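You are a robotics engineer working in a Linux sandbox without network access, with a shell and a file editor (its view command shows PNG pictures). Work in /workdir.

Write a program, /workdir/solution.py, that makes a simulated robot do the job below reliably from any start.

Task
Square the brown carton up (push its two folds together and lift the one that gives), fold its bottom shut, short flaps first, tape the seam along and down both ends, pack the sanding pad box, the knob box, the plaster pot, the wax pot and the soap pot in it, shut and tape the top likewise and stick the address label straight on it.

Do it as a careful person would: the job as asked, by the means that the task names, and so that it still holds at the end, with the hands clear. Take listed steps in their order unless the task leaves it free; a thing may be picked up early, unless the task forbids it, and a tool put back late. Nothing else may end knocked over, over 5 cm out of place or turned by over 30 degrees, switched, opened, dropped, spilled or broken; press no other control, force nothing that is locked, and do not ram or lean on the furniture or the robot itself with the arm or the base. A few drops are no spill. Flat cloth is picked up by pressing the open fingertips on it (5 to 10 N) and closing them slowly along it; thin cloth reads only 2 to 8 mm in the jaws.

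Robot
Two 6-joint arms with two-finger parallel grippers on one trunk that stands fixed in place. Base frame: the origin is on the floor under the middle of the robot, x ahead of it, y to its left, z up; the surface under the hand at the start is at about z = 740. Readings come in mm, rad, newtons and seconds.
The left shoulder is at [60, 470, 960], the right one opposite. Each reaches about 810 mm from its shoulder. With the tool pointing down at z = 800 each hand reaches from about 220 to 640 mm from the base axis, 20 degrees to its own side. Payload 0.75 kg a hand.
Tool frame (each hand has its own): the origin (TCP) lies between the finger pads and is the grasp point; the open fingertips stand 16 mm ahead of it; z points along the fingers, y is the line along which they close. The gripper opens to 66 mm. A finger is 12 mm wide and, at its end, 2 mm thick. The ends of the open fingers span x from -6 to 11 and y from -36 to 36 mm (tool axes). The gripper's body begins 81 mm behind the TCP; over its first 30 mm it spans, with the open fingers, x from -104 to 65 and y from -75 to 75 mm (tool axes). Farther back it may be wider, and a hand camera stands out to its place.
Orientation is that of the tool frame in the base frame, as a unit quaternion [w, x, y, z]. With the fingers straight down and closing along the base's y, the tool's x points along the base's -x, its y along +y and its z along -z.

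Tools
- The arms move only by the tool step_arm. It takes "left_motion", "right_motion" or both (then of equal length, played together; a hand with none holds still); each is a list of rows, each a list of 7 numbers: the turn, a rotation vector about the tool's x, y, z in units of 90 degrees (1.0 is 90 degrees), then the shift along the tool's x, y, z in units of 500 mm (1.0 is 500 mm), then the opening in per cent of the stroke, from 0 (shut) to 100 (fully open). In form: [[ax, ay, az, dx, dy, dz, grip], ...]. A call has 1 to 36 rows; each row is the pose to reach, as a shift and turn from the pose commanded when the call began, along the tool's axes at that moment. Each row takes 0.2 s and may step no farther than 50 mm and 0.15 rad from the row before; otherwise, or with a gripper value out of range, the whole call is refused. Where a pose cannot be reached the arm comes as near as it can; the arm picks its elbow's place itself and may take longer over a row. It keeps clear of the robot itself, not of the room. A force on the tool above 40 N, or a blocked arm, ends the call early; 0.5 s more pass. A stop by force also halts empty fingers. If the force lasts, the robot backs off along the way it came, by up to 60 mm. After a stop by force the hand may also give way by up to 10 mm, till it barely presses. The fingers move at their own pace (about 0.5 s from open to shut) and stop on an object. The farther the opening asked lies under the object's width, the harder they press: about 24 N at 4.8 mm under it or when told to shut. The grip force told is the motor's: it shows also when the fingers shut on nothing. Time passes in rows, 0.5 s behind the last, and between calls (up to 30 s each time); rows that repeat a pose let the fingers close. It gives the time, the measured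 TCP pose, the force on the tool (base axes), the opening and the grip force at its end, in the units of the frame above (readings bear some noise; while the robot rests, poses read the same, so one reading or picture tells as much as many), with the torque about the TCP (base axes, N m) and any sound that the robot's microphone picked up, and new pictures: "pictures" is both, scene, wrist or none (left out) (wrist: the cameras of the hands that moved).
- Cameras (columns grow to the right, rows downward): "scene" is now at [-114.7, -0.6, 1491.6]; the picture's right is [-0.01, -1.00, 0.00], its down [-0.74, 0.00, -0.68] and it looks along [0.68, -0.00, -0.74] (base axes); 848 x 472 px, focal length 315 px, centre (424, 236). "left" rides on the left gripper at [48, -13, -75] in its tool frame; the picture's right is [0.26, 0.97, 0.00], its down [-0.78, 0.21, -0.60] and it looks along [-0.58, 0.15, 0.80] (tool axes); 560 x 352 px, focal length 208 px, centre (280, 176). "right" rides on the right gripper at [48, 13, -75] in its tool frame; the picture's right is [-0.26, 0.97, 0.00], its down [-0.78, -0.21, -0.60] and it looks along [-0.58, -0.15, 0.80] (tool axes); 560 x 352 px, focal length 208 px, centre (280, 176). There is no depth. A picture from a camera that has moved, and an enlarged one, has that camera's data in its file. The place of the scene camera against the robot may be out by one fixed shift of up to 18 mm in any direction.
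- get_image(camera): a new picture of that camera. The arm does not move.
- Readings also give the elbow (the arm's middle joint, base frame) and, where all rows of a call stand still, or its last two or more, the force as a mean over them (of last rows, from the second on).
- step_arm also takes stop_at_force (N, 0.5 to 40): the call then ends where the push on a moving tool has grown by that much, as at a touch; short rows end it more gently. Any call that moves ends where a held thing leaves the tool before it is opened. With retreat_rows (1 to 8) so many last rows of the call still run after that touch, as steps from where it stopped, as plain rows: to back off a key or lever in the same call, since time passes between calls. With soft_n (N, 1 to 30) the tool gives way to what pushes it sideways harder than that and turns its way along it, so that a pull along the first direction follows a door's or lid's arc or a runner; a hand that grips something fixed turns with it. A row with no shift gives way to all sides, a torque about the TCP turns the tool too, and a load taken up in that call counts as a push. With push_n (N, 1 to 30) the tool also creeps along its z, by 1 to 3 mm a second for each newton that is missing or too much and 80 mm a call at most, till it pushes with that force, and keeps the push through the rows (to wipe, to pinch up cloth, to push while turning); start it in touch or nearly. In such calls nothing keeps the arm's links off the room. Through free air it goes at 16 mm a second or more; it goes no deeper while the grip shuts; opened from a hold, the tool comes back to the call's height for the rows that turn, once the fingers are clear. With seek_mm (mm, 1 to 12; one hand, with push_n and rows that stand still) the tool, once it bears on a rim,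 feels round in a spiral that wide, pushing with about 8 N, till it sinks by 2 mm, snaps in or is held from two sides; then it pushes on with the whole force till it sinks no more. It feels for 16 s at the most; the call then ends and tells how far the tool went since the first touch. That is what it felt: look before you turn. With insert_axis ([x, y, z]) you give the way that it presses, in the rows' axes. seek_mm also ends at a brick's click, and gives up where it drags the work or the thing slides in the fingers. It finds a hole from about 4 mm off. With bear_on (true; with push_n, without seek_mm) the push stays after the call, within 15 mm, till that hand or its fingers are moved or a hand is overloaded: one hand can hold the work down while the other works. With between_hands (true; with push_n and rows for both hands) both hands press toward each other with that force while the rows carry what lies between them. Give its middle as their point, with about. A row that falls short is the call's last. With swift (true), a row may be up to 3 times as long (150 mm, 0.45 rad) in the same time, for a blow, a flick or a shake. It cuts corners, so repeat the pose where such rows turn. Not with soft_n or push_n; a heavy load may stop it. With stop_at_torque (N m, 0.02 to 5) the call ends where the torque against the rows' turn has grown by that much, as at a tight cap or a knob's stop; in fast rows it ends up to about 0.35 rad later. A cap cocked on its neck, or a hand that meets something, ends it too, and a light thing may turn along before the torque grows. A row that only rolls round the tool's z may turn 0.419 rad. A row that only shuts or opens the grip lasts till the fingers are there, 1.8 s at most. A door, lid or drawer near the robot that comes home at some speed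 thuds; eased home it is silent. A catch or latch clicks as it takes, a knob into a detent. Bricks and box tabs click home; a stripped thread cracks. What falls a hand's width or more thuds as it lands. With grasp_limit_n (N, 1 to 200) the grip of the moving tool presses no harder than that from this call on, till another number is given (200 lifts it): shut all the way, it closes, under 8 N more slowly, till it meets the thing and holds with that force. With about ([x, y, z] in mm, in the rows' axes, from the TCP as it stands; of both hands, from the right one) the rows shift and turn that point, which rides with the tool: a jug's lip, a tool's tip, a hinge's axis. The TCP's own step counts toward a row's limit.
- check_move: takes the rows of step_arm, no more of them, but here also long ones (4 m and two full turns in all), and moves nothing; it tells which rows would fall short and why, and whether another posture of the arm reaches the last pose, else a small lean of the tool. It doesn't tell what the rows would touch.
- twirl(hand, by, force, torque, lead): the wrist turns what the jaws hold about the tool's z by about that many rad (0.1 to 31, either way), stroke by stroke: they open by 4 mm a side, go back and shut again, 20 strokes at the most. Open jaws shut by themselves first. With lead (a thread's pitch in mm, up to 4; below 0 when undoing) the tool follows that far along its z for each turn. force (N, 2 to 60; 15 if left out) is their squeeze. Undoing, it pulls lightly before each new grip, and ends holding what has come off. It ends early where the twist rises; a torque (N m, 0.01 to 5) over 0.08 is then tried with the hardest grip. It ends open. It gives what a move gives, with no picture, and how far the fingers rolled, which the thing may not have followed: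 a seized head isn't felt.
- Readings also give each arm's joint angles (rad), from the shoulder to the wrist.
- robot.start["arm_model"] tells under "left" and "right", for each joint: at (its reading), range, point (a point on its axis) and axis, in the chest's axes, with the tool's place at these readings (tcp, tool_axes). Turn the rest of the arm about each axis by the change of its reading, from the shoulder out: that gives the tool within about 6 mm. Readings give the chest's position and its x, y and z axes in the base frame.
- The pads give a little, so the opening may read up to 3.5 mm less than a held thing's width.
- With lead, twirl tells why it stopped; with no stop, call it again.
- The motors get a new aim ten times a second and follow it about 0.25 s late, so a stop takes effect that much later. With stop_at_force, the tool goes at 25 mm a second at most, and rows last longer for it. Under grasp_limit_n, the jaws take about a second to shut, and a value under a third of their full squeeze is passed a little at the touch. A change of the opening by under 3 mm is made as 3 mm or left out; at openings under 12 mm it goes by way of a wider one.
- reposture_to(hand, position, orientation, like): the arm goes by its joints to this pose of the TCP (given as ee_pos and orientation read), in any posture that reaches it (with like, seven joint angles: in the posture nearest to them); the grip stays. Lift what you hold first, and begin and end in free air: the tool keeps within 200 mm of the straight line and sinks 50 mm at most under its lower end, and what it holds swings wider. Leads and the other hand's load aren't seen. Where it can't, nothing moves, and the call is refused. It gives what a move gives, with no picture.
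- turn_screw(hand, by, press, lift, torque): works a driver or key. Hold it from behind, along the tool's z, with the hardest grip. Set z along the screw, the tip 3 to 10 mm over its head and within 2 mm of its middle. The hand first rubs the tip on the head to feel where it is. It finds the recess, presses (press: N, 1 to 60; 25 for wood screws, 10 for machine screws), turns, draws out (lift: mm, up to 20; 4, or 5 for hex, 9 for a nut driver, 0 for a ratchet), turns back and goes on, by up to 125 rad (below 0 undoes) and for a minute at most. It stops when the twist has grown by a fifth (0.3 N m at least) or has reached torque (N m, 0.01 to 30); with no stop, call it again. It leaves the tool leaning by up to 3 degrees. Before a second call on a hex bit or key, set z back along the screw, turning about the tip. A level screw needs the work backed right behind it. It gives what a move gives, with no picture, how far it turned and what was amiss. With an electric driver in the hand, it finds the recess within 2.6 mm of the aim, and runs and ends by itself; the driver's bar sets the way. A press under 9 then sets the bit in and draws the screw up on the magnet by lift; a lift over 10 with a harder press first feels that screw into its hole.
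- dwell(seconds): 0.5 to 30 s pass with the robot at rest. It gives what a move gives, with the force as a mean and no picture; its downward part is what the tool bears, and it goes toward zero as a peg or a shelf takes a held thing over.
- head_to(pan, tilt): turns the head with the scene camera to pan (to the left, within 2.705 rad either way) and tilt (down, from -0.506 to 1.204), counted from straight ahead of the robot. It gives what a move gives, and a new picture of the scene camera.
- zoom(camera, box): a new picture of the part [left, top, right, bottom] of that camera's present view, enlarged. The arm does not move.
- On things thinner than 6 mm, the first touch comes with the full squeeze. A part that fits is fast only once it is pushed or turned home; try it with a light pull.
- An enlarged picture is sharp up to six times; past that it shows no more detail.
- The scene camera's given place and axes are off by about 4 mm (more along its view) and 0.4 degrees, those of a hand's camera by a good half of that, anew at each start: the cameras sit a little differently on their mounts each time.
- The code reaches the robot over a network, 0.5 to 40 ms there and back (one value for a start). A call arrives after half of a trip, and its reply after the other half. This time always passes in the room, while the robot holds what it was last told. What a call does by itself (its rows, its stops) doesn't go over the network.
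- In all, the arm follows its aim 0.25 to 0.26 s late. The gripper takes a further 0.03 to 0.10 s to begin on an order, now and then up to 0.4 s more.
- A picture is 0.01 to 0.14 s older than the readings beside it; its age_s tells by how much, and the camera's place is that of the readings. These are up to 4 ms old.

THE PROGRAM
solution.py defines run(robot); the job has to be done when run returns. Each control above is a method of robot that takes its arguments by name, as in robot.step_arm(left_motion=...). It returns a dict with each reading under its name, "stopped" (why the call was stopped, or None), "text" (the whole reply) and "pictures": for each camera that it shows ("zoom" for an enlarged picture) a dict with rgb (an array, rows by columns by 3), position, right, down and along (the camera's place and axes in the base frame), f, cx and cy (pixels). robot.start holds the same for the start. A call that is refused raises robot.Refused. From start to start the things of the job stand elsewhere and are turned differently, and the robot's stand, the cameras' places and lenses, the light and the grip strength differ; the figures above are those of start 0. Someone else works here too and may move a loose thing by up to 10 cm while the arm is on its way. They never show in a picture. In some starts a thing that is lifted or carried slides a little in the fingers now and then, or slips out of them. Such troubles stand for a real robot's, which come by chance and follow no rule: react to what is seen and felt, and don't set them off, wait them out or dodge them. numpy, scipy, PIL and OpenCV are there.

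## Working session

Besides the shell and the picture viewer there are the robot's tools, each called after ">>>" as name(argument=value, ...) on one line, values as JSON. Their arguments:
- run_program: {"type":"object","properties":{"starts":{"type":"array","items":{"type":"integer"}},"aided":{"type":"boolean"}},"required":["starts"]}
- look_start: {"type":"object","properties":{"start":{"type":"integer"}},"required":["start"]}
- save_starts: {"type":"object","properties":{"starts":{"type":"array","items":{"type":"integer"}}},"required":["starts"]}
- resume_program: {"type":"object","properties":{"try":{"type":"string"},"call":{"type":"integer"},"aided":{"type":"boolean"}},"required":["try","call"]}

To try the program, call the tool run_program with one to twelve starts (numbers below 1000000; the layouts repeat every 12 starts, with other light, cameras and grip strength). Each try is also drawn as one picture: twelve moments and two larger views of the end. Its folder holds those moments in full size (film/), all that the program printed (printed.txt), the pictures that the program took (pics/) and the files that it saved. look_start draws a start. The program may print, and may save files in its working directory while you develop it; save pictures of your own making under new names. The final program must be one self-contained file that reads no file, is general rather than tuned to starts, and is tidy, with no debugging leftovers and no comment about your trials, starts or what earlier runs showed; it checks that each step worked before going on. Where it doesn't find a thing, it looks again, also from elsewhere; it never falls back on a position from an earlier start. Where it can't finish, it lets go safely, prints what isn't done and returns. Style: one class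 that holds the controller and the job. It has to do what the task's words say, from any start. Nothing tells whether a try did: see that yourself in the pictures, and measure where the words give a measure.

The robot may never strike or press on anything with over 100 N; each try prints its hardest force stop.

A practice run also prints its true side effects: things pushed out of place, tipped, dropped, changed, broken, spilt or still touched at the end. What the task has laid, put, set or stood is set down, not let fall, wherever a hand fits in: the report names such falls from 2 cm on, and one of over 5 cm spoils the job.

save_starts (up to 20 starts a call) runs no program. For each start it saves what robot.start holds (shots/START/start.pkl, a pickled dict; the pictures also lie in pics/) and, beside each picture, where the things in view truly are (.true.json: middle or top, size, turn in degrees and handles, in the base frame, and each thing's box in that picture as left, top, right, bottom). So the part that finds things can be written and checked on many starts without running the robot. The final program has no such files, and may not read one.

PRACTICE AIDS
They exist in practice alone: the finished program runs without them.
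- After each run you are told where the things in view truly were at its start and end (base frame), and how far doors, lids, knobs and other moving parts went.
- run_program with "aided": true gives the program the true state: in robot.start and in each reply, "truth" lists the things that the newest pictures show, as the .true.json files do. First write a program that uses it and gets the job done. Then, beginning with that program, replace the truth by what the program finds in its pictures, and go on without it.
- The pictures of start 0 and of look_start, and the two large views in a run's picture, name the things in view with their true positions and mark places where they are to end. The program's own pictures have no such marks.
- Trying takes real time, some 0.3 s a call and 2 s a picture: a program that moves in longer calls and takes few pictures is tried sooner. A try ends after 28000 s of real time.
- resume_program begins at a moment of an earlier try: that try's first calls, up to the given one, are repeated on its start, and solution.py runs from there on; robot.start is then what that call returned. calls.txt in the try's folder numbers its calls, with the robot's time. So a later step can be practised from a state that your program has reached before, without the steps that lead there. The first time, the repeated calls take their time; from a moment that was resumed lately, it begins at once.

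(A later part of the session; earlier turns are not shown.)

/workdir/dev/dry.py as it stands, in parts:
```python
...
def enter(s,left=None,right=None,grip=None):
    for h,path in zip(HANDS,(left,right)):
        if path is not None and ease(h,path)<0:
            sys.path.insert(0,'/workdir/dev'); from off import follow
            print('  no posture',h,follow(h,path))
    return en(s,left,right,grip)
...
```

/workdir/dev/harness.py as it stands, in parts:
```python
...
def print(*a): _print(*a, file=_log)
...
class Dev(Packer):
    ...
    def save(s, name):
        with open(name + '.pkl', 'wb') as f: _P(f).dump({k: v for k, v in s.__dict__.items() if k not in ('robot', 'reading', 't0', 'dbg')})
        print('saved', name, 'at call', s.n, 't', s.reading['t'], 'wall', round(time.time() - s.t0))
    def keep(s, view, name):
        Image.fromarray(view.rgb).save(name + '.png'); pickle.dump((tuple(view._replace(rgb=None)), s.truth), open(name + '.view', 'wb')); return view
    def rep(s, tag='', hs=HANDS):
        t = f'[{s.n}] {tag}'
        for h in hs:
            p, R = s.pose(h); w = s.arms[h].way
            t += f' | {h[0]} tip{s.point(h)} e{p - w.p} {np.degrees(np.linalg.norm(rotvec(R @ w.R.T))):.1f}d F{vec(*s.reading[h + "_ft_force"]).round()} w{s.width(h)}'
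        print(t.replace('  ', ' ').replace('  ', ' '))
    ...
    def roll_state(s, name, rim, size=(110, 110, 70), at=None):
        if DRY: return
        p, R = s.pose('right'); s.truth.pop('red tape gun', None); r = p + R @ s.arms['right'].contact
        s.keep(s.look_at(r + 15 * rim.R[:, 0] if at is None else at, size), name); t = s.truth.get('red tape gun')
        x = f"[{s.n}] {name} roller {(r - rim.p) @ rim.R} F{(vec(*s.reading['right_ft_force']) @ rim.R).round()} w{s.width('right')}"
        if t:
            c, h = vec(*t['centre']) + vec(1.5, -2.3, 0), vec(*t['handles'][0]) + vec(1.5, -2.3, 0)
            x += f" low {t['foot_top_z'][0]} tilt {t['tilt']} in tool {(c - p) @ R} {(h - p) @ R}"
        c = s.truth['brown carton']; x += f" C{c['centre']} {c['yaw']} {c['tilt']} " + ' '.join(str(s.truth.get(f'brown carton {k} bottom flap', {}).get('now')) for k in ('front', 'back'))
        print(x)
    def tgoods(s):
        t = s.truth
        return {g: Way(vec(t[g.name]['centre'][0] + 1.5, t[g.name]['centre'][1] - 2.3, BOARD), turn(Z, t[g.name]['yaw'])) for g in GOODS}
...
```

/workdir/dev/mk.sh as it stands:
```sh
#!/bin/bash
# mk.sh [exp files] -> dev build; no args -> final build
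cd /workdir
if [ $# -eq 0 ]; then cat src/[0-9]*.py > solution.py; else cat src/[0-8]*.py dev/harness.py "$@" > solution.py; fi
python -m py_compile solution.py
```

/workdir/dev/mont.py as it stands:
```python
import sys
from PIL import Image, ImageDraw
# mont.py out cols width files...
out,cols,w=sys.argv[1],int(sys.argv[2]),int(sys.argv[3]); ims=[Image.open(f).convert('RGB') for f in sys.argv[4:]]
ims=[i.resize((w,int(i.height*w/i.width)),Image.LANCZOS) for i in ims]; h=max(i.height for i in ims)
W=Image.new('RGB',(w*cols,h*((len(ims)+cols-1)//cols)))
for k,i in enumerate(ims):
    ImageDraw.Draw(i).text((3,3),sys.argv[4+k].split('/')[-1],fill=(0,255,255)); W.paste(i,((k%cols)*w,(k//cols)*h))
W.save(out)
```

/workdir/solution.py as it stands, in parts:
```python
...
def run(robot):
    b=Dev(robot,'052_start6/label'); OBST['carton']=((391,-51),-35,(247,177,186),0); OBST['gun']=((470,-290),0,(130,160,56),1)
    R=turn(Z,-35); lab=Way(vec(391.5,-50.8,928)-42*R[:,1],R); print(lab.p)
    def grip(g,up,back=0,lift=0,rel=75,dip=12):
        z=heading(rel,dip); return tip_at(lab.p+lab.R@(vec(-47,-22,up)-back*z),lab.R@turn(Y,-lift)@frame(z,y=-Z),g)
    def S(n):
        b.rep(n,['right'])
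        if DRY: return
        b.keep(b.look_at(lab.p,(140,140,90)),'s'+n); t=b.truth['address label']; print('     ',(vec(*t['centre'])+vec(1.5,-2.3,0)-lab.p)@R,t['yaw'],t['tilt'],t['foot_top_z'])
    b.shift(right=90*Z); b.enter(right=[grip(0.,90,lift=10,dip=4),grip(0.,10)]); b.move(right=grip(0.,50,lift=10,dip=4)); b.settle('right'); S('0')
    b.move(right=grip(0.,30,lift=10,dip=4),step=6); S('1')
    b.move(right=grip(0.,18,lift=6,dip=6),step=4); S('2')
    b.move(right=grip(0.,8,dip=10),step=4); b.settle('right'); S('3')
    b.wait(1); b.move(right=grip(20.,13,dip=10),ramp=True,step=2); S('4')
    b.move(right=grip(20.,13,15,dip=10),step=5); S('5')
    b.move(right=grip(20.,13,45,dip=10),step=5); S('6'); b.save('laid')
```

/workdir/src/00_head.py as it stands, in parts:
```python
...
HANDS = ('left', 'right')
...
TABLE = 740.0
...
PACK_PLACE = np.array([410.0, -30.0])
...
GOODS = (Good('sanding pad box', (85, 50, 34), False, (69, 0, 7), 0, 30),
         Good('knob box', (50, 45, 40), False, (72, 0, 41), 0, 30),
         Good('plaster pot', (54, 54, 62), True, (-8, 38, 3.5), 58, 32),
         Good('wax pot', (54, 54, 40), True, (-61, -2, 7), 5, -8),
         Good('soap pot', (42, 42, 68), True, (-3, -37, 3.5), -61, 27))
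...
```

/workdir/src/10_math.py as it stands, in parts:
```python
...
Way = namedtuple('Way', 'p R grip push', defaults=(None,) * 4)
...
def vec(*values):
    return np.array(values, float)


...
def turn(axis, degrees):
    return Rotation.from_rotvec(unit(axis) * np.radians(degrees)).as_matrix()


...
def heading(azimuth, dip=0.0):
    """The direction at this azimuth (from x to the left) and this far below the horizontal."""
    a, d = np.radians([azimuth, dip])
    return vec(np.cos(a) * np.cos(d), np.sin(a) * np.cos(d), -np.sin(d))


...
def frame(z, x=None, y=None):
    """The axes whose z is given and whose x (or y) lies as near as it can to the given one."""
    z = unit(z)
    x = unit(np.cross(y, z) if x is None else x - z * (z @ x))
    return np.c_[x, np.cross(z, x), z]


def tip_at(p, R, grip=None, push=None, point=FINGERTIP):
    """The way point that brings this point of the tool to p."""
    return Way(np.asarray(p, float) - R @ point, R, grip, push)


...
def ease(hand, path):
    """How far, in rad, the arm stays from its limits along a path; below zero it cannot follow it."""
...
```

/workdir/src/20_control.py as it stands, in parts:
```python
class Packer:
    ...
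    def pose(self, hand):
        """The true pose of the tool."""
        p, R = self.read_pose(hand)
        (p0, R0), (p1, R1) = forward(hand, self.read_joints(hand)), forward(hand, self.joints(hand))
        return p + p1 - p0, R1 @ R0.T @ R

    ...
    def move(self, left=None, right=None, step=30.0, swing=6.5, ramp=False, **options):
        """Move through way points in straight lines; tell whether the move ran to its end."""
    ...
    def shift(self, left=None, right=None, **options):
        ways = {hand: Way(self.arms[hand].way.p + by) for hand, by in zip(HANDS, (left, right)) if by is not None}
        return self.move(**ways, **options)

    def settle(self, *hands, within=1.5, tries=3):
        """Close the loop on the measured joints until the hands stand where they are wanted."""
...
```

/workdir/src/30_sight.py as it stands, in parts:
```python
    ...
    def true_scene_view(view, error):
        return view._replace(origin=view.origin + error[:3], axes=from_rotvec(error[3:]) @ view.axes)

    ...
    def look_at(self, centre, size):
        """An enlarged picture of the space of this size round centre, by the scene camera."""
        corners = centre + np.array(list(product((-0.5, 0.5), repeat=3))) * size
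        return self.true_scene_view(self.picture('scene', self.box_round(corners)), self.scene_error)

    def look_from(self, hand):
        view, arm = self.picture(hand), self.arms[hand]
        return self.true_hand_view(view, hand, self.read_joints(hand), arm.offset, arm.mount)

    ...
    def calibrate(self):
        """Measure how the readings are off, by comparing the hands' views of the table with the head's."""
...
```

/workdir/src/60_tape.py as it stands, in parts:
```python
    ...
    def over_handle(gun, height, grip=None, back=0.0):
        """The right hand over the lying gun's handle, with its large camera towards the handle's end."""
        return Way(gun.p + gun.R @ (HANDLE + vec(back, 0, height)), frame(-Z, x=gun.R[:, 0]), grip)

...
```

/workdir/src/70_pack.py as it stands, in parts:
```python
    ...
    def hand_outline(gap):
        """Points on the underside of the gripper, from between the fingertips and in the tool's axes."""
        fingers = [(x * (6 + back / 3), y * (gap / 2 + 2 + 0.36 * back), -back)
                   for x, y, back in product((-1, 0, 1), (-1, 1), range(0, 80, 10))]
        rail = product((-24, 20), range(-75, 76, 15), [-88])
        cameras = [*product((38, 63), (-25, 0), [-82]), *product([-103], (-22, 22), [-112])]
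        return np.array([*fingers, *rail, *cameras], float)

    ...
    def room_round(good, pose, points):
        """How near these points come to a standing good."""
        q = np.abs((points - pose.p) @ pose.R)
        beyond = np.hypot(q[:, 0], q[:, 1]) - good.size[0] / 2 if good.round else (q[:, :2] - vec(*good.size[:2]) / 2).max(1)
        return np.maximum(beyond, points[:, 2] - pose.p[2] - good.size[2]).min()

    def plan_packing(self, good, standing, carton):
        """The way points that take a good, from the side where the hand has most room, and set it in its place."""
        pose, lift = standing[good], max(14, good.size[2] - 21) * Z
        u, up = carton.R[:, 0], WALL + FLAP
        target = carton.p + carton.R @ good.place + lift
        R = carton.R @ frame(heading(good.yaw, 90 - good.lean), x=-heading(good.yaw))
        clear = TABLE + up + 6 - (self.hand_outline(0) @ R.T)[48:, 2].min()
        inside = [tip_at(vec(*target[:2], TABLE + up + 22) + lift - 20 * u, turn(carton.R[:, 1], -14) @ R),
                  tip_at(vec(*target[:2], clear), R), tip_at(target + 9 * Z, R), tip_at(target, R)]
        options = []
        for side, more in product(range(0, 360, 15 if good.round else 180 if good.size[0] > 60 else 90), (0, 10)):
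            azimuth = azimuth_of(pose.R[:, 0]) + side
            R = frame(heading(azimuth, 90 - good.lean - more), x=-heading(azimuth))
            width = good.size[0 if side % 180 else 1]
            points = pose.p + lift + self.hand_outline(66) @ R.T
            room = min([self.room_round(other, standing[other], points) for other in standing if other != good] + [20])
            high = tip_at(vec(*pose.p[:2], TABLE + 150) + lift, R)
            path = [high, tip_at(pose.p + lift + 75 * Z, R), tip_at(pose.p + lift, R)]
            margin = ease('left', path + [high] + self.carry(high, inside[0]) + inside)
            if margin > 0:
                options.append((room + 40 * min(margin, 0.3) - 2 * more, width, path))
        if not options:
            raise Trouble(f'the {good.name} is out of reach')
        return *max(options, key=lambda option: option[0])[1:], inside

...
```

>>> resume_program(try="052_start6", call=197, aided=true)

```text
start 6: the program ran to its end; ended at 335 s after 21 calls; force stops 0; side effects: parcel label is still touched; picture: runs/053_start6/film.png
truly, at the start (base frame, mm): brown carton middle [435.0, 80.0, 742.0], turned -90.0 degrees; sanding pad box middle [567.0, 392.0, 766.0], turned 114.0 degrees; brown carton inside top [390.0, 80.0, 828.0], turned -90.0 degrees; knob box middle [665.0, 388.0, 769.0], turned 114.0 degrees; plaster pot middle [502.0, 317.0, 780.0], turned 114.0 degrees; wax pot middle [630.0, 466.0, 769.0], turned 114.0 degrees; soap pot middle [467.0, 396.0, 783.0], turned 114.0 degrees; address label middle [439.0, -445.0, 815.0], turned -90.0 degrees; brown carton back bottom flap middle [341.0, -90.0, 752.0], turned to 0.0 degrees (shut 90.0, open 0.0); brown carton back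 wall middle [435.0, -90.0, 752.0], turned to 178.0 degrees (shut 90.0, open 0.0); brown carton front bottom flap middle [341.0, 80.0, 742.0], turned to 0.0 degrees (shut 90.0, open 0.0); brown carton left bottom flap middle [345.0, 115.0, 749.0], turned to 0.0 degrees (shut 90.0, open 0.0); brown carton back top flap middle [529.0, -90.0, 752.0], turned to 0.0 degrees (shut 90.0, open 0.0); brown carton left wall middle [435.0, 115.0, 749.0], turned to 2.0 degrees (shut 90.0, open 0.0); brown carton front top flap middle [529.0, 80.0, 742.0], turned to 0.0 degrees (shut 90.0, open 0.0); brown carton left top flap middle [525.0, 115.0, 749.0], turned to 0.0 degrees (shut 90.0, open 0.0)
truly, at the end (base frame, mm): brown carton middle [338.0, -118.0, 876.0], turned -35.0 degrees; sanding pad box middle [567.0, 392.0, 766.0], turned 114.0 degrees; brown carton inside top [388.0, -47.0, 921.0], turned -35.0 degrees; knob box middle [665.0, 388.0, 769.0], turned 114.0 degrees; plaster pot middle [502.0, 317.0, 780.0], turned 114.0 degrees; wax pot middle [630.0, 466.0, 769.0], turned 114.0 degrees; soap pot middle [467.0, 396.0, 783.0], turned 114.0 degrees; address label middle [328.0, -115.0, 940.0], turned -126.0 degrees; brown carton front bottom flap middle [363.0, -82.0, 927.0], turned to 89.9 degrees (shut 90.0, open 0.0); brown carton left bottom flap middle [325.0, -5.0, 923.0], turned to 89.8 degrees (shut 90.0, open 0.0); brown carton left wall middle [290.0, 21.0, 876.0], turned to 87.7 degrees (shut 90.0, open 0.0); brown carton back bottom flap middle [418.0, -15.0, 927.0], turned to 90.1 degrees (shut 90.0, open 0.0); brown carton front top flap middle [339.0, -117.0, 783.0], turned to 0.7 degrees (shut 90.0, open 0.0); brown carton right bottom flap middle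 [456.0, -92.0, 923.0], turned to 89.8 degrees (shut 90.0, open 0.0); brown carton left top flap middle [290.0, 21.0, 787.0], turned to -0.0 degrees (shut 90.0, open 0.0); brown carton right wall middle [491.0, -118.0, 876.0], turned to 87.7 degrees (shut 90.0, open 0.0)
truly, parts that move: brown carton back bottom flap turns from 90 (shut) to 0 (open) degrees: 0 at the start, 0 to 90.2 on the way, 90.1 at the end; brown carton back wall turns from 90 (shut) to 0 (open) degrees: 178 at the start, 92.3 to 178 on the way, 92.3 at the end; brown carton front bottom flap turns from 90 (shut) to 0 (open) degrees: 0 at the start, 0 to 89.9 on the way, 89.9 at the end; brown carton left bottom flap turns from 90 (shut) to 0 (open) degrees: 0 at the start, 0 to 89.9 on the way, 89.8 at the end; brown carton back top flap turns from 90 (shut) to 0 (open) degrees: 0 at the start, 0 to 0.5 on the way, 0.5 at the end; brown carton left wall turns from 90 (shut) to 0 (open) degrees: 2 at the start, 2 to 87.7 on the way, 87.7 at the end; brown carton front top flap turns from 90 (shut) to 0 (open) degrees: 0 at the start, 0 to 1.1 on the way, 0.7 at the end; brown carton left top flap turns from 90 (shut) to 0 (open) degrees: 0 at the start, 0 to 0 on the way, -0 at the end
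```

```bash
cd /workdir; r=$(ls -d runs/*|tail -1); cat $r/log.txt; rm -f tmp/m.png; python dev/mont.py tmp/m.png 4 450 $r/s?.png
```

```text
[367.4 -85.2 928. ]
[204] 0 | r tip[315.6 -77.1 976.8] e[-0.7 -0.8 -1.2] 0.1d F[ 1. -1. -4.] w0.0
      [-2.2 -9.  43. ] -129.0 17 [954.0, 987.0]
[206] 1 | r tip[315.5 -75.4 957.8] e[-0.7 0.8 -0.3] 0.4d F[ 1. -1. 2.] w0.0
      [-1.9 -7.6 24. ] -129.0 16 [936.0, 968.0]
[208] 2 | r tip[315.5 -76.3 945.2] e[-0.7 -0.1 -0.9] 0.5d F[-0. -3. 1.] w0.0
      [-1.1 -7.  13. ] -128.0 14 [929.0, 953.0]
[210] 3 | r tip[315. -76.5 936.4] e[-1.3 -0.3 0.3] 0.6d F[-1. -1. -5.] w0.0
      [-2.2 -5.4  6. ] -127.0 5 [929.0, 940.0]
[213] 4 | r tip[316.2 -75.4 943.1] e[-0.1 0.9 1.9] 0.7d F[ 0. 2. -4.] w12.8
      [-1.4 -4.8  7. ] -127.0 6 [929.0, 940.0]
[215] 5 | r tip[305.7 -84.7 946.1] e[0.7 1.1 2.4] 0.7d F[ 2. 4. -4.] w12.8
      [ -5.3 -18.5   8. ] -127.0 8 [929.0, 943.0]
[217] 6 | r tip[ 282.8 -104. 953.1] e[0.4 0.7 4.1] 0.8d F[ 3. 4. -5.] w12.8
      [-12.6 -48.   12. ] -126.0 13 [929.0, 950.0]
saved laid at call 218 t 335.0 wall 67
```

View /workdir/tmp/m.png

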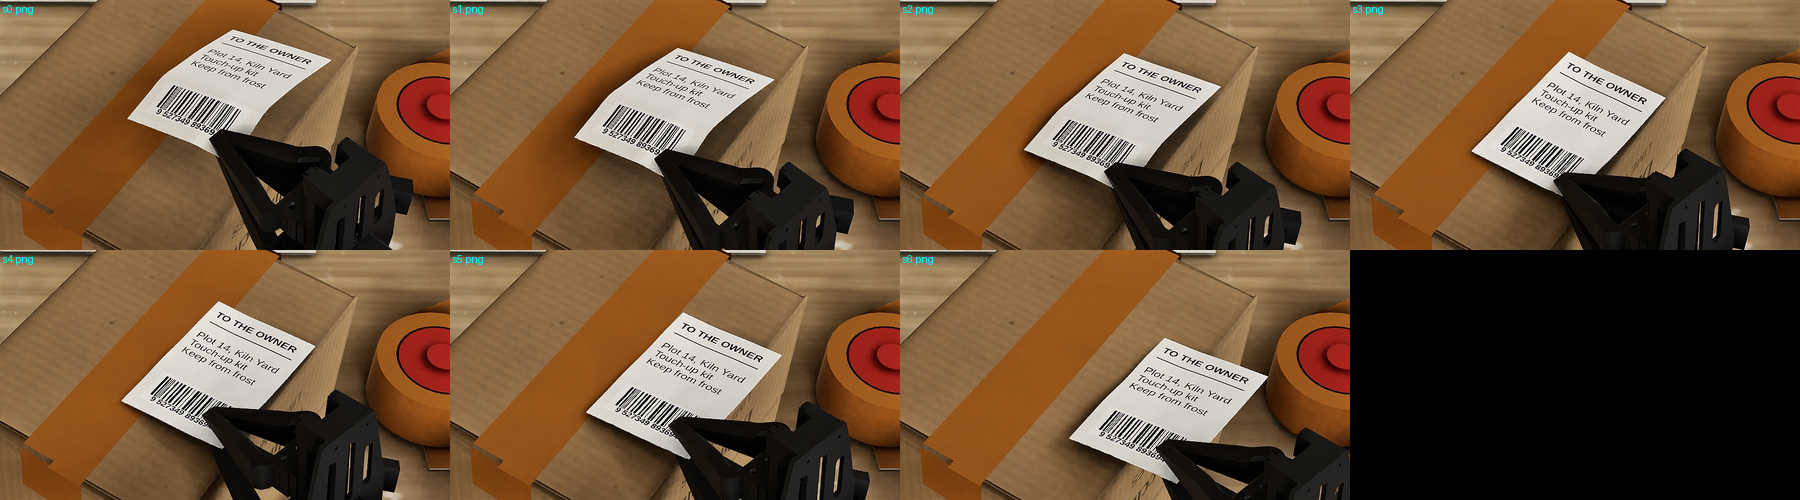

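```bash
cd /workdir; cat > dev/e1.py <<'EOF'
def run(robot):
    b=Dev(robot,'052_start6/label'); OBST['carton']=((391,-51),-35,(247,177,186),0); OBST['gun']=((470,-290),0,(130,160,56),1)
    R=turn(Z,-35); lab=Way(vec(391.5,-50.8,928)-42*R[:,1],R); print(lab.p)
    def grip(g,up,back=0,lift=0,rel=75,dip=12):
        z=heading(rel,dip); return tip_at(lab.p+lab.R@(vec(-45,-17,up)-back*z),lab.R@turn(Z,2)@turn(Y,-lift)@frame(z,y=-Z),g)
    def rub(u,w,up=0,f=0):
        return tip_at(lab.p+lab.R@vec(u,w,up),lab.R@frame(heading(-25,55),y=heading(-25)*YS),0.,-f*Z)
    YS=max((1,-1),key=lambda s:ease('left',[tip_at(lab.p,R@frame(heading(-25,55),y=heading(-25)*s))]*2))
    def S(n):
        b.rep(n)
        if DRY: return
        b.keep(b.look_at(lab.p,(140,140,90)),'s'+n); t=b.truth['address label']; print('     ',(vec(*t['centre'])+vec(1.5,-2.3,0)-lab.p)@R,t['yaw'],t['tilt'],t['foot_top_z'])
    b.shift(right=90*Z); b.enter(right=[grip(0.,90,lift=10,dip=4),grip(0.,10)]); b.move(right=grip(0.,40,lift=10,dip=4)); b.settle('right')
    b.move(right=[grip(0.,18,lift=6,dip=6),grip(0.,8,dip=10)],step=4); b.settle('right')
    b.enter(left=[rub(0,22,90),rub(50,22)],grip=0.); b.move(left=rub(0,22,12)); b.settle('left'); S('0'); b.save('over')
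    b.move(left=[rub(0,22),rub(0,22,0,4),rub(0,22,0,4)],step=4); S('1')
    b.move(left=rub(50,22,0,4),step=8); S('2')
    b.move(left=[rub(50,22,12),rub(5,5,12),rub(5,5),rub(5,5,0,4),rub(30,5,0,4)],step=8); S('3')
    b.move(right=grip(20.,13,dip=10),ramp=True,step=2)
    b.move(right=grip(20.,13,15,dip=10),step=5); S('4')
    b.move(right=grip(20.,13,45,dip=10),step=5); S('5')
    b.move(left=[rub(30,5,12),rub(0,22,60)]); S('6'); b.save('laid')
EOF
dev/mk.sh dev/e1.py; python dev/dry.py
```

```text
[367.4 -85.2 928. ]
dry ok t 35 calls 14 {'left': [59, 30, 64, 1, 50, 88], 'right': [73, 7, 145, -142, 57, 73]}
```

>>> resume_program(try="052_start6", call=197, aided=true)

```text
start 6: the program ran to its end; ended at 349 s after 26 calls; force stops 0; side effects: none; picture: runs/054_start6/film.png
truly, at the start (base frame, mm): brown carton middle [435.0, 80.0, 742.0], turned -90.0 degrees; sanding pad box middle [567.0, 392.0, 766.0], turned 114.0 degrees; brown carton inside top [390.0, 80.0, 828.0], turned -90.0 degrees; knob box middle [665.0, 388.0, 769.0], turned 114.0 degrees; plaster pot middle [502.0, 317.0, 780.0], turned 114.0 degrees; wax pot middle [630.0, 466.0, 769.0], turned 114.0 degrees; soap pot middle [467.0, 396.0, 783.0], turned 114.0 degrees; address label middle [439.0, -445.0, 815.0], turned -90.0 degrees; brown carton back bottom flap middle [341.0, -90.0, 752.0], turned to 0.0 degrees (shut 90.0, open 0.0); brown carton back wall middle [435.0, -90.0, 752.0], turned to 178.0 degrees (shut 90.0, open 0.0); brown carton front bottom flap middle [341.0, 80.0, 742.0], turned to 0.0 degrees (shut 90.0, open 0.0); brown carton left bottom flap middle [345.0, 115.0, 749.0], turned to 0.0 degrees (shut 90.0, open 0.0); brown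 carton back top flap middle [529.0, -90.0, 752.0], turned to 0.0 degrees (shut 90.0, open 0.0); brown carton left wall middle [435.0, 115.0, 749.0], turned to 2.0 degrees (shut 90.0, open 0.0); brown carton front top flap middle [529.0, 80.0, 742.0], turned to 0.0 degrees (shut 90.0, open 0.0); brown carton left top flap middle [525.0, 115.0, 749.0], turned to 0.0 degrees (shut 90.0, open 0.0)
truly, at the end (base frame, mm): brown carton middle [346.0, -123.0, 876.0], turned -36.0 degrees; sanding pad box middle [567.0, 392.0, 766.0], turned 114.0 degrees; brown carton inside top [397.0, -53.0, 921.0], turned -36.0 degrees; knob box middle [665.0, 388.0, 769.0], turned 114.0 degrees; plaster pot middle [502.0, 317.0, 780.0], turned 114.0 degrees; wax pot middle [630.0, 466.0, 769.0], turned 114.0 degrees; soap pot middle [467.0, 396.0, 783.0], turned 114.0 degrees; address label middle [376.0, -87.0, 929.0], turned -127.0 degrees; brown carton front bottom flap middle [372.0, -88.0, 927.0], turned to 89.9 degrees (shut 90.0, open 0.0); brown carton back bottom flap middle [428.0, -21.0, 927.0], turned to 90.0 degrees (shut 90.0, open 0.0); brown carton left bottom flap middle [335.0, -9.0, 923.0], turned to 89.7 degrees (shut 90.0, open 0.0); brown carton right bottom flap middle [464.0, -100.0, 923.0], turned to 89.7 degrees (shut 90.0, open 0.0); brown carton left wall middle [302.0, 17.0, 876.0], turned to 87.8 degrees (shut 90.0, open 0.0); brown carton right wall middle [498.0, -127.0, 876.0], turned to 87.8 degrees (shut 90.0, open 0.0); brown carton front top flap middle [346.0, -123.0, 783.0], turned to 0.5 degrees (shut 90.0, open 0.0); brown carton left top flap middle [302.0, 17.0, 787.0], turned to -0.0 degrees (shut 90.0, open 0.0)
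truly, parts that move: brown carton back bottom flap turns from 90 (shut) to 0 (open) degrees: 0 at the start, 0 to 90.2 on the way, 90 at the end; brown carton back wall turns from 90 (shut) to 0 (open) degrees: 178 at the start, 178 to 178 on the way, 178 at the end; brown carton front bottom flap turns from 90 (shut) to 0 (open) degrees: 0 at the start, 0 to 89.9 on the way, 89.9 at the end; brown carton left bottom flap turns from 90 (shut) to 0 (open) degrees: 0 at the start, 0 to 89.9 on the way, 89.7 at the end; brown carton back top flap turns from 90 (shut) to 0 (open) degrees: 0 at the start, 0 to 0.6 on the way, 0.6 at the end; brown carton left wall turns from 90 (shut) to 0 (open) degrees: 2 at the start, 2 to 87.8 on the way, 87.8 at the end; brown carton front top flap turns from 90 (shut) to 0 (open) degrees: 0 at the start, 0 to 1.1 on the way, 0.5 at the end; brown carton left top flap turns from 90 (shut) to 0 (open) degrees: 0 at the start, 0 to 0 on the way, -0 at the end
```

```bash
cd /workdir; r=$(ls -d runs/*|tail -1); cat $r/log.txt; rm -f tmp/m.png; python dev/mont.py tmp/m.png 4 450 $r/s?.png
```

```text
[367.4 -85.2 928. ]
[209] 0 | l tip[379.8 -68.5 940.1] e[-0.3 -1.2 0.1] 0.5d F[-2. 2. 1.] w0.0 | r tip[321.6 -72.3 937.4] e[0.8 1.1 1.4] 0.7d F[-3. -3. 2.] w0.0
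      [0.6 2.8 7. ] -125.0 6 [929.0, 941.0]
saved over at call 210 t 335.6 wall 39
[211] 1 | l tip[381.8 -68.7 929.9] e[ 1.6 -1.3 1.7] 0.9d F[ 1. -1. 11.] w0.0 | r tip[322.6 -72.5 937.2] e[1.8 0.9 1.2] 0.8d F[-2. -3. 1.] w0.0
      [1.4 3.3 7. ] -125.0 12 [929.0, 941.0]
[213] 2 | l tip[416.8 -98.5 929.8] e[-4.1 -2.6 1.7] 0.7d F[-8. 10. 6.] w0.0 | r tip[330.3 -78.2 937.3] e[ 9.3 -4.6 1.3] 1.9d F[ 1. -3. 2.] w0.0
      [11.2  1.6  7. ] -127.0 8 [929.0, 941.0]
[215] 3 | l tip[ 393.7 -100.3 930. ] e[-1.1 -1.9 2. ] 0.5d F[-7. 8. 7.] w0.0 | r tip[329.8 -77.7 937.2] e[ 8.8 -4. 1.2] 2.0d F[ 0. -3. 3.] w0.0
      [11.2  1.6  7. ] -127.0 7 [929.0, 941.0]
[218] 4 | l tip[ 394.3 -100.5 929.8] e[-0.5 -2.1 1.7] 0.6d F[-6. 7. 7.] w0.0 | r tip[311.8 -82.8 945.1] e[2.2 0.2 1.5] 0.6d F[ 2. 4. -4.] w13.4
      [10.6  2.4  6. ] -127.0 6 [929.0, 939.0]
[220] 5 | l tip[ 394.4 -100.6 929.8] e[-0.4 -2.2 1.8] 0.5d F[-5. 6. 7.] w0.0 | r tip[ 289.7 -101.8 951.1] e[2.7 0.1 2.2] 0.7d F[ 3. 4. -4.] w13.4
      [10.6  2.4  3. ] -127.0 6 [929.0, 934.0]
[222] 6 | l tip[384.7 -69.1 980.5] e[ 4.6 -1.9 -7.5] 0.2d F[ 6. -10. 1.] w0.0 | r tip[ 289.6 -102.1 951. ] e[ 2.6 -0.2 2.2] 0.7d F[ 2. 2. -3.] w13.4
      [10.6  2.4  1. ] -127.0 0 [929.0, 930.0]
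saved laid at call 223 t 349.3 wall 70
```

View /workdir/tmp/m.png

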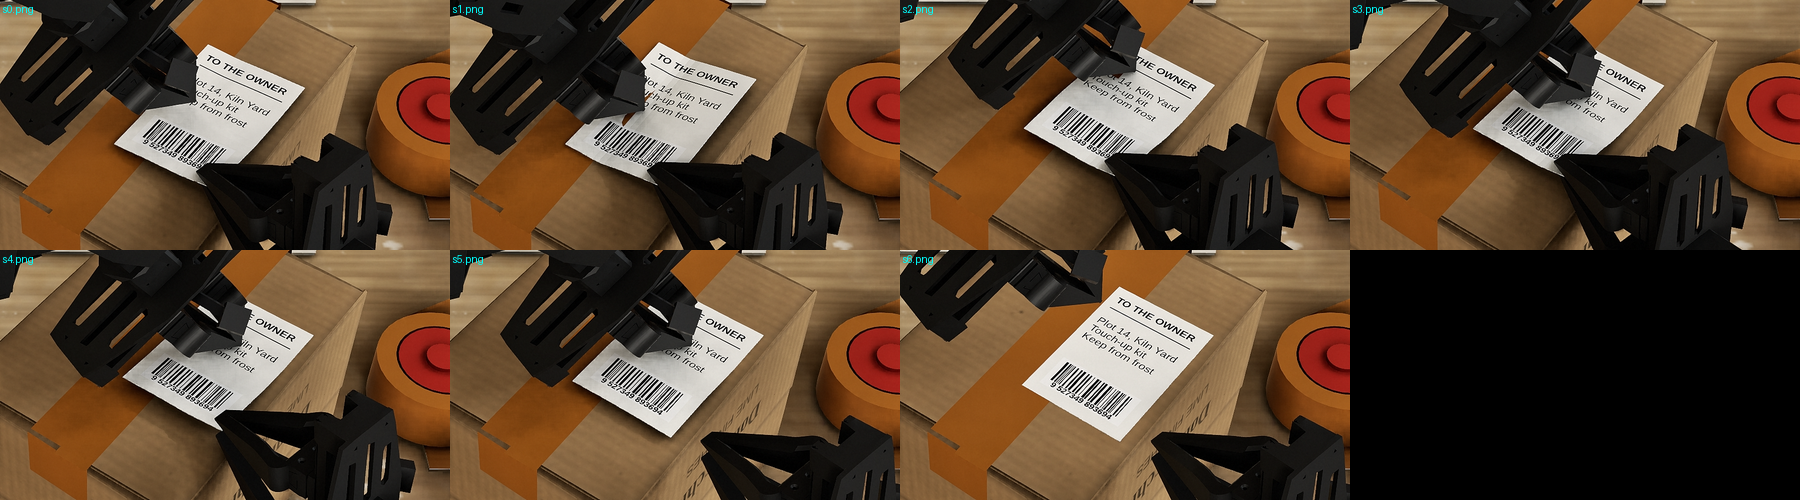

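```bash
cd /workdir; cat src/60_tape.py; python - <<'EOF'
s=open('/workdir/src/70_pack.py').read()
s=s.replace('''            points = pose.p + lift + self.hand_outline(66) @ R.T
            room = min([self.room_round(other, standing[other], points) for other in standing if other != good] + [20])
            high = tip_at(vec(*pose.p[:2], TABLE + 150) + lift, R)
            path = [high, tip_at(pose.p + lift + 75 * Z, R), tip_at(pose.p + lift, R)]
''','''            before = pose.p + lift - 70 * R[:, 2]
            points = np.concatenate([tip + self.hand_outline(66) @ R.T for tip in np.linspace(before, pose.p + lift, 6)])
            room = min([self.room_round(other, standing[other], points) for other in standing if other != good] + [20])
            high = tip_at(vec(*pose.p[:2], TABLE + 150) + lift, R)
            path = [tip_at(vec(*before[:2], TABLE + 150) + lift, R), tip_at(before, R), tip_at(pose.p + lift, R), high]
''').replace("ease('left', path + [high] + self.carry","ease('left', path + self.carry")
open('/workdir/src/70_pack.py','w').write(s)
EOF
cat > dev/e1.py <<'EOF'
def run(robot):
    b=Dev(robot); t=time.process_time(); b.calibrate(); b.save('cal'); print('cpu',time.process_time()-t)
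    for h in HANDS: print(h,b.arms[h].offset*1000,b.arms[h].mount*[1,1,1,1e3,1e3,1e3])
    print(b.scene_error*[1,1,1,1e3,1e3,1e3],[ (np.linalg.norm(b.dbg[4](b.dbg[3],[p]),axis=1)<1).sum().item() for p in b.dbg[2]])
    b.keep(b.true_scene_view(b.overview,b.scene_error),'all')
    b.keep(b.look_at(vec(450,0,TABLE),(480,640,0)),'flat')
    b.keep(b.look_at(vec(500,390,780),(460,380,80)),'goods')
    b.keep(b.look_at(vec(440,-390,780),(440,400,80)),'right')
    standing=b.tgoods(); carton=Way(vec(*PACK_PLACE,TABLE),turn(Z,-40))
    for g in GOODS:
        try: width,path,inside=b.plan_packing(g,standing,carton)
        except Trouble as e: print(e); continue
        b.enter(left=path,grip=100.); b.move(left=path[1]); b.keep(b.look_from('left'),'w'+g.name[:3]); b.move(left=path[0])
    T=b.truth['red tape gun']; gun=Way(vec(*T['centre']),turn(Z,T['yaw']))
    b.enter(right=[b.over_handle(gun,h) for h in (150,0)],grip=100.); b.move(right=b.over_handle(gun,75)); b.keep(b.look_from('right'),'wgun')
EOF
```

```text
    # ---------------------------------------------------------------- taping

    @staticmethod
    def over_handle(gun, height, grip=None, back=0.0):
        """The right hand over the lying gun's handle, with its large camera towards the handle's end."""
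        return Way(gun.p + gun.R @ (HANDLE + vec(back, 0, height)), frame(-Z, x=gun.R[:, 0]), grip)

    def take_gun(self, gun):
        """Lift the gun by its handle; its head sinks until the handle rests against the gripper."""
        path = [self.over_handle(gun, height, 70.0) for height in (230, 55, -6)]
        self.enter(right=path, grip=70.0)
        self.move(right=path[1])
        self.settle('right')
        self.move(right=path[2], step=12)
        self.settle('right')
        self.move(right=Way(grip=0.0))
        self.rep('gripped', ['right'])
        for back, height in ((15, 60), (45, 120), (75, 165), (75, 200), (75, 260)):
            self.move(right=self.over_handle(gun, height, back=back), step=12)
            self.gun_state(f'g{height}')

    def gun_way(self, roller, travel, tilt, push=0 * Z):
        """The way point that holds the gun's roller there, with the handle leading at this tilt."""
        s, c = np.sin(np.radians(tilt)), np.cos(np.radians(tilt))
        R = np.c_[-s * Z - c * travel, c * Z - s * travel, np.cross(Z, travel)] @ self.held.R.T
        return tip_at(roller, R, None, push, self.held.p + self.held.R @ ROLLER)

    def put_gun_back(self, gun):
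        """Set the gun's head on the table and lower the handle until the gun lies where it lay."""
        arm = self.arms['right']
        path = [self.over_handle(gun, height, back=back) for back, height in ((80, 260), (80, 165), (80, 135))]
        self.enter(right=path)
        self.move(right=path[1], step=20)
        self.settle('right', within=3)
        self.move(right=path[2], step=8)
        arm.weight, arm.contact, self.held = 0.0, np.zeros(3), None
        self.move(right=[self.over_handle(gun, height, back=back) for back, height in ((41, 92), (14, 46), (2, 8))], step=10)
        self.settle('right', within=3)
        self.gun_state('p0')
        self.move(right=self.over_handle(gun, -4), step=4)
        self.gun_state('p1')
        self.move(right=Way(grip=70.0))
        self.gun_state('p2')
        self.move(right=self.over_handle(gun, 150), step=20)

    def draw_tape(self, rim):
        """Roll the tape up the right end, along the seam and down the left end, and tear it off there."""
        u, aside = rim.R[:, 0], np.zeros(3)

        def roller(along, up, tilt, inward=0.0, down=0.0):
            return self.gun_way(rim.p + rim.R @ (vec(along, 0, up) + aside), -u, tilt,
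                                rim.R @ vec(-np.sign(along) * inward, 0, -down))

        def roll(*stages, step=5):
            self.move(right=[roller(*stage) for stage in stages], step=step)
            aside[1] -= 0.7 * (self.point('right', self.arms['right'].contact) - rim.p) @ rim.R[:, 1]
            print(self.n, stages[-1], (self.point('right', self.arms['right'].contact) - rim.p) @ rim.R, aside[1].round())

        def steady(along, across, up, azimuth, force=0.0):
            return tip_at(rim.p + rim.R @ vec(along, across, up), frame(heading(azimuth, 45), x=-Z), 0.0, -force * Z)

        end = dict(size=(160, 160, 160), at=rim.p - 125 * u - 20 * Z)
        self.move(right=[roller(175, -20, 85), roller(150, -58, 85)], step=15)
        self.settle('right')
        roll((135.5, -58, 85), (135.5, -58, 85, 4), step=4)
        roll((135.5, -8, 85, 4))
        roll((135.5, 0, 85, 3.5), (132, 8.5, 84, 2.5, 4), (123.5, 12, 80, 0, 6), step=4)
        roll((114, 12, 55, 0, 8), (90, 12, 55, 0, 8), step=4)
        roll((54, 12, 55, 0, 8))
        self.move(left=[self.fork(rim, 'left', (42, 85, 18), 0, 56, 42, 0), self.fork(rim, 'left', (20, 100, 40), 0, 0, 42, 0),
                        steady(-60, 90, 40, -80), steady(-10, 66, 25, -90)], step=15)
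        self.move(left=steady(-10, 62, 0, -90, 10), step=6)
        roll((-30, 12, 55, 0, 8), step=8)
        roll((-105, 12, 48, 0, 8), step=8)
        self.save('edge')
        roll((-123.5, 12, 44, 0, 8), (-133, 9, 40, 0, 6), (-136, 2, 40, 0, 3), step=4)
        self.roll_state('t0', rim, **end)
        roll((-135.5, 0, 40, 5, 1))
        self.roll_state('t1', rim, **end)
        roll((-135.5, -25, 40, 5), step=4)
        roll((-135.5, -55, 40, 5), step=4)
        self.roll_state('t2', rim, **end)
        roll((-135.5, -55, 58, 3))
        self.move(right=[roller(-175, -50, 65), roller(-215, 10, 80)], step=10)
        self.move(left=steady(-10, 90, 40, -90), right=roller(-200, 50, 85))
```

```bash
cd /workdir; dev/mk.sh dev/e1.py
```

```text
(no output)
```

>>> run_program(starts=[0,1,2,3,4,5,7,8,9,10,11], aided=true)

```text
start 0: the program ran to its end; ended at 95 s after 55 calls; force stops 0; side effects: none; picture: runs/055_start0/film.png
truly, at the start (base frame, mm): brown carton middle [427.0, 73.0, 742.0], turned -74.0 degrees; sanding pad box middle [494.0, 369.0, 766.0], turned 124.0 degrees; brown carton inside top [384.0, 60.0, 828.0], turned -74.0 degrees; knob box middle [591.0, 381.0, 769.0], turned 124.0 degrees; plaster pot middle [442.0, 284.0, 780.0], turned 124.0 degrees; wax pot middle [544.0, 453.0, 769.0], turned 124.0 degrees; soap pot middle [394.0, 357.0, 783.0], turned 124.0 degrees; address label middle [449.0, -447.0, 815.0], turned -85.0 degrees; brown carton front bottom flap middle [337.0, 47.0, 742.0], turned to 0.0 degrees (shut 90.0, open 0.0); brown carton left bottom flap middle [331.0, 82.0, 749.0], turned to 0.0 degrees (shut 90.0, open 0.0); brown carton left wall middle [418.0, 106.0, 749.0], turned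 to 2.0 degrees (shut 90.0, open 0.0); brown carton back bottom flap middle [383.0, -116.0, 752.0], turned to 0.0 degrees (shut 90.0, open 0.0); brown carton back wall middle [473.0, -91.0, 752.0], turned to 178.0 degrees (shut 90.0, open 0.0); brown carton left top flap middle [504.0, 131.0, 749.0], turned to 0.0 degrees (shut 90.0, open 0.0); brown carton front top flap middle [518.0, 98.0, 742.0], turned to 0.0 degrees (shut 90.0, open 0.0); brown carton back top flap middle [564.0, -66.0, 752.0], turned to 0.0 degrees (shut 90.0, open 0.0)
truly, at the end (base frame, mm): brown carton middle [427.0, 73.0, 742.0], turned -74.0 degrees; sanding pad box middle [494.0, 369.0, 766.0], turned 124.0 degrees; brown carton inside top [384.0, 60.0, 828.0], turned -74.0 degrees; knob box middle [591.0, 381.0, 769.0], turned 124.0 degrees; plaster pot middle [442.0, 284.0, 780.0], turned 124.0 degrees; wax pot middle [544.0, 453.0, 769.0], turned 124.0 degrees; soap pot middle [394.0, 357.0, 783.0], turned 124.0 degrees; address label middle [449.0, -447.0, 815.0], turned -85.0 degrees; red tape gun middle [448.0, -282.0, 769.0], turned 5.0 degrees; label feeder middle [474.0, -445.0, 777.0], turned -85.0 degrees; brown carton right bottom flap middle [396.0, -149.0, 745.0], turned to -0.0 degrees (shut 90.0, open 0.0); brown carton back bottom flap middle [383.0, -116.0, 752.0], turned to 0.0 degrees (shut 90.0, open 0.0); goods board middle [494.0, 369.0, 744.0], turned 124.0 degrees; brown carton back wall middle [473.0, -91.0, 752.0], turned to 178.0 degrees (shut 90.0, open 0.0); brown carton back top flap middle [564.0, -66.0, 752.0], turned to 0.0 degrees (shut 90.0, open 0.0); brown carton left top flap middle [504.0, 131.0, 749.0], turned to 0.0 degrees (shut 90.0, open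 0.0)
truly, parts that move: brown carton front bottom flap turns from 90 (shut) to 0 (open) degrees: 0 at the start, 0 to 0 on the way, 0 at the end; brown carton left bottom flap turns from 90 (shut) to 0 (open) degrees: 0 at the start, 0 to 0 on the way, 0 at the end; brown carton left wall turns from 90 (shut) to 0 (open) degrees: 2 at the start, 2 to 2 on the way, 2 at the end; brown carton back bottom flap turns from 90 (shut) to 0 (open) degrees: 0 at the start, 0 to 0 on the way, 0 at the end; brown carton back wall turns from 90 (shut) to 0 (open) degrees: 178 at the start, 178 to 178 on the way, 178 at the end; brown carton left top flap turns from 90 (shut) to 0 (open) degrees: 0 at the start, 0 to 0 on the way, 0 at the end; brown carton front top flap turns from 90 (shut) to 0 (open) degrees: 0 at the start, 0 to 0 on the way, 0 at the end; brown carton back top flap turns from 90 (shut) to 0 (open) degrees: 0 at the start, 0 to 0 on the way, 0 at the end

start 1: the program ran to its end; ended at 87 s after 55 calls; force stops 0; side effects: none; picture: runs/055_start1/film.png
truly, at the start (base frame, mm): brown carton middle [484.0, 84.0, 742.0], turned -88.0 degrees; sanding pad box middle [564.0, 388.0, 766.0], turned 111.0 degrees; brown carton inside top [440.0, 82.0, 828.0], turned -88.0 degrees; knob box middle [662.0, 378.0, 769.0], turned 111.0 degrees; plaster pot middle [495.0, 316.0, 780.0], turned 111.0 degrees; wax pot middle [632.0, 458.0, 769.0], turned 111.0 degrees; soap pot middle [464.0, 398.0, 783.0], turned 111.0 degrees; address label middle [457.0, -440.0, 815.0], turned -95.0 degrees; brown carton back bottom flap middle [397.0, -89.0, 752.0], turned to 0.0 degrees (shut 90.0, open 0.0); brown carton front bottom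 flap middle [391.0, 80.0, 742.0], turned to 0.0 degrees (shut 90.0, open 0.0); brown carton left bottom flap middle [393.0, 116.0, 749.0], turned to 0.0 degrees (shut 90.0, open 0.0); brown carton back wall middle [491.0, -86.0, 752.0], turned to 178.0 degrees (shut 90.0, open 0.0); brown carton left wall middle [483.0, 119.0, 749.0], turned to 2.0 degrees (shut 90.0, open 0.0); brown carton back top flap middle [585.0, -82.0, 752.0], turned to 0.0 degrees (shut 90.0, open 0.0); goods board middle [564.0, 388.0, 744.0], turned 111.0 degrees; brown carton front top flap middle [578.0, 88.0, 742.0], turned to 0.0 degrees (shut 90.0, open 0.0)
truly, at the end (base frame, mm): brown carton middle [484.0, 84.0, 742.0], turned -88.0 degrees; sanding pad box middle [564.0, 388.0, 766.0], turned 111.0 degrees; brown carton inside top [440.0, 82.0, 828.0], turned -88.0 degrees; knob box middle [662.0, 378.0, 769.0], turned 111.0 degrees; plaster pot middle [495.0, 316.0, 780.0], turned 111.0 degrees; wax pot middle [632.0, 458.0, 769.0], turned 111.0 degrees; soap pot middle [464.0, 398.0, 783.0], turned 111.0 degrees; address label middle [457.0, -440.0, 815.0], turned -95.0 degrees; red tape gun middle [436.0, -273.0, 769.0], turned -5.0 degrees; brown carton right bottom flap middle [403.0, -124.0, 745.0], turned to -0.0 degrees (shut 90.0, open 0.0); label feeder middle [483.0, -442.0, 777.0], turned -95.0 degrees; brown carton back bottom flap middle [397.0, -89.0, 752.0], turned to 0.0 degrees (shut 90.0, open 0.0); goods board middle [564.0, 388.0, 744.0], turned 111.0 degrees; brown carton back wall middle [491.0, -86.0, 752.0], turned to 178.0 degrees (shut 90.0, open 0.0); brown carton back top flap middle [585.0, -82.0, 752.0], turned to 0.0 degrees (shut 90.0, open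 0.0); brown carton left wall middle [483.0, 119.0, 749.0], turned to 2.0 degrees (shut 90.0, open 0.0)
truly, parts that move: brown carton back bottom flap turns from 90 (shut) to 0 (open) degrees: 0 at the start, 0 to 0 on the way, 0 at the end; brown carton front bottom flap turns from 90 (shut) to 0 (open) degrees: 0 at the start, 0 to 0 on the way, 0 at the end; brown carton left bottom flap turns from 90 (shut) to 0 (open) degrees: 0 at the start, 0 to 0 on the way, 0 at the end; brown carton back wall turns from 90 (shut) to 0 (open) degrees: 178 at the start, 178 to 178 on the way, 178 at the end; brown carton left wall turns from 90 (shut) to 0 (open) degrees: 2 at the start, 2 to 2 on the way, 2 at the end; brown carton back top flap turns from 90 (shut) to 0 (open) degrees: 0 at the start, 0 to 0 on the way, 0 at the end; brown carton front top flap turns from 90 (shut) to 0 (open) degrees: 0 at the start, 0 to 0 on the way, 0 at the end; brown carton left top flap turns from 90 (shut) to 0 (open) degrees: 0 at the start, 0 to 0 on the way, 0 at the end

start 2: the program ran to its end; ended at 87 s after 55 calls; force stops 0; side effects: none; picture: runs/055_start2/film.png
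truly, at the start (base frame, mm): brown carton middle [419.0, 116.0, 742.0], turned -86.0 degrees; sanding pad box middle [608.0, 378.0, 766.0], turned 176.0 degrees; brown carton inside top [374.0, 112.0, 828.0], turned -86.0 degrees; knob box middle [659.0, 462.0, 769.0], turned 176.0 degrees; plaster pot middle [644.0, 285.0, 780.0], turned 176.0 degrees; wax pot middle [573.0, 468.0, 769.0], turned 176.0 degrees; soap pot middle [557.0, 291.0, 783.0], turned 176.0 degrees; address label middle [473.0, -455.0, 815.0], turned -82.0 degrees; brown carton back bottom flap middle [338.0, -61.0, 752.0], turned to 0.0 degrees (shut 90.0, open 0.0); brown carton back wall middle [431.0, -54.0, 752.0], turned to 178.0 degrees (shut 90.0, open 0.0); brown carton back top flap middle [525.0, -47.0, 752.0], turned to 0.0 degrees (shut 90.0, open 0.0); brown carton front bottom flap middle [325.0, 109.0, 742.0], turned to 0.0 degrees (shut 90.0, open 0.0); brown carton left bottom flap middle [326.0, 144.0, 749.0], turned to 0.0 degrees (shut 90.0, open 0.0); brown carton left wall middle [416.0, 151.0, 749.0], turned to 2.0 degrees (shut 90.0, open 0.0); red tape gun middle [421.0, -292.0, 769.0], turned 3.0 degrees; brown carton front top flap middle [512.0, 123.0, 742.0], turned to 0.0 degrees (shut 90.0, open 0.0)
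truly, at the end (base frame, mm): sanding pad box middle [608.0, 378.0, 766.0], turned 176.0 degrees; brown carton inside top [374.0, 112.0, 828.0], turned -86.0 degrees; knob box middle [659.0, 462.0, 769.0], turned 176.0 degrees; plaster pot middle [644.0, 285.0, 780.0], turned 176.0 degrees; wax pot middle [573.0, 468.0, 769.0], turned 176.0 degrees; soap pot middle [557.0, 291.0, 783.0], turned 176.0 degrees; address label middle [473.0, -455.0, 815.0], turned -82.0 degrees; red tape gun middle [421.0, -292.0, 769.0], turned 3.0 degrees; label feeder middle [498.0, -452.0, 777.0], turned -82.0 degrees; goods board middle [608.0, 378.0, 744.0], turned 176.0 degrees; brown carton right bottom flap middle [344.0, -95.0, 745.0], turned to -0.0 degrees (shut 90.0, open 0.0); brown carton right wall middle [434.0, -89.0, 745.0], turned to 2.0 degrees (shut 90.0, open 0.0); brown carton left top flap middle [506.0, 157.0, 749.0], turned to 0.0 degrees (shut 90.0, open 0.0); brown carton back bottom flap middle [338.0, -61.0, 752.0], turned to 0.0 degrees (shut 90.0, open 0.0); brown carton back wall middle [431.0, -54.0, 752.0], turned to 178.0 degrees (shut 90.0, open 0.0); brown carton left wall middle [416.0, 151.0, 749.0], turned to 2.0 degrees (shut 90.0, open 0.0)
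truly, parts that move: brown carton back bottom flap turns from 90 (shut) to 0 (open) degrees: 0 at the start, 0 to 0 on the way, 0 at the end; brown carton back wall turns from 90 (shut) to 0 (open) degrees: 178 at the start, 178 to 178 on the way, 178 at the end; brown carton back top flap turns from 90 (shut) to 0 (open) degrees: 0 at the start, 0 to 0 on the way, 0 at the end; brown carton front bottom flap turns from 90 (shut) to 0 (open) degrees: 0 at the start, 0 to 0 on the way, 0 at the end; brown carton left bottom flap turns from 90 (shut) to 0 (open) degrees: 0 at the start, 0 to 0 on the way, 0 at the end; brown carton left wall turns from 90 (shut) to 0 (open) degrees: 2 at the start, 2 to 2 on the way, 2 at the end; brown carton front top flap turns from 90 (shut) to 0 (open) degrees: 0 at the start, 0 to 0 on the way, 0 at the end; brown carton left top flap turns from 90 (shut) to 0 (open) degrees: 0 at the start, 0 to 0 on the way, 0 at the end

start 3: the program ran to its end; ended at 88 s after 55 calls; force stops 0; side effects: none; picture: runs/055_start3/film.png
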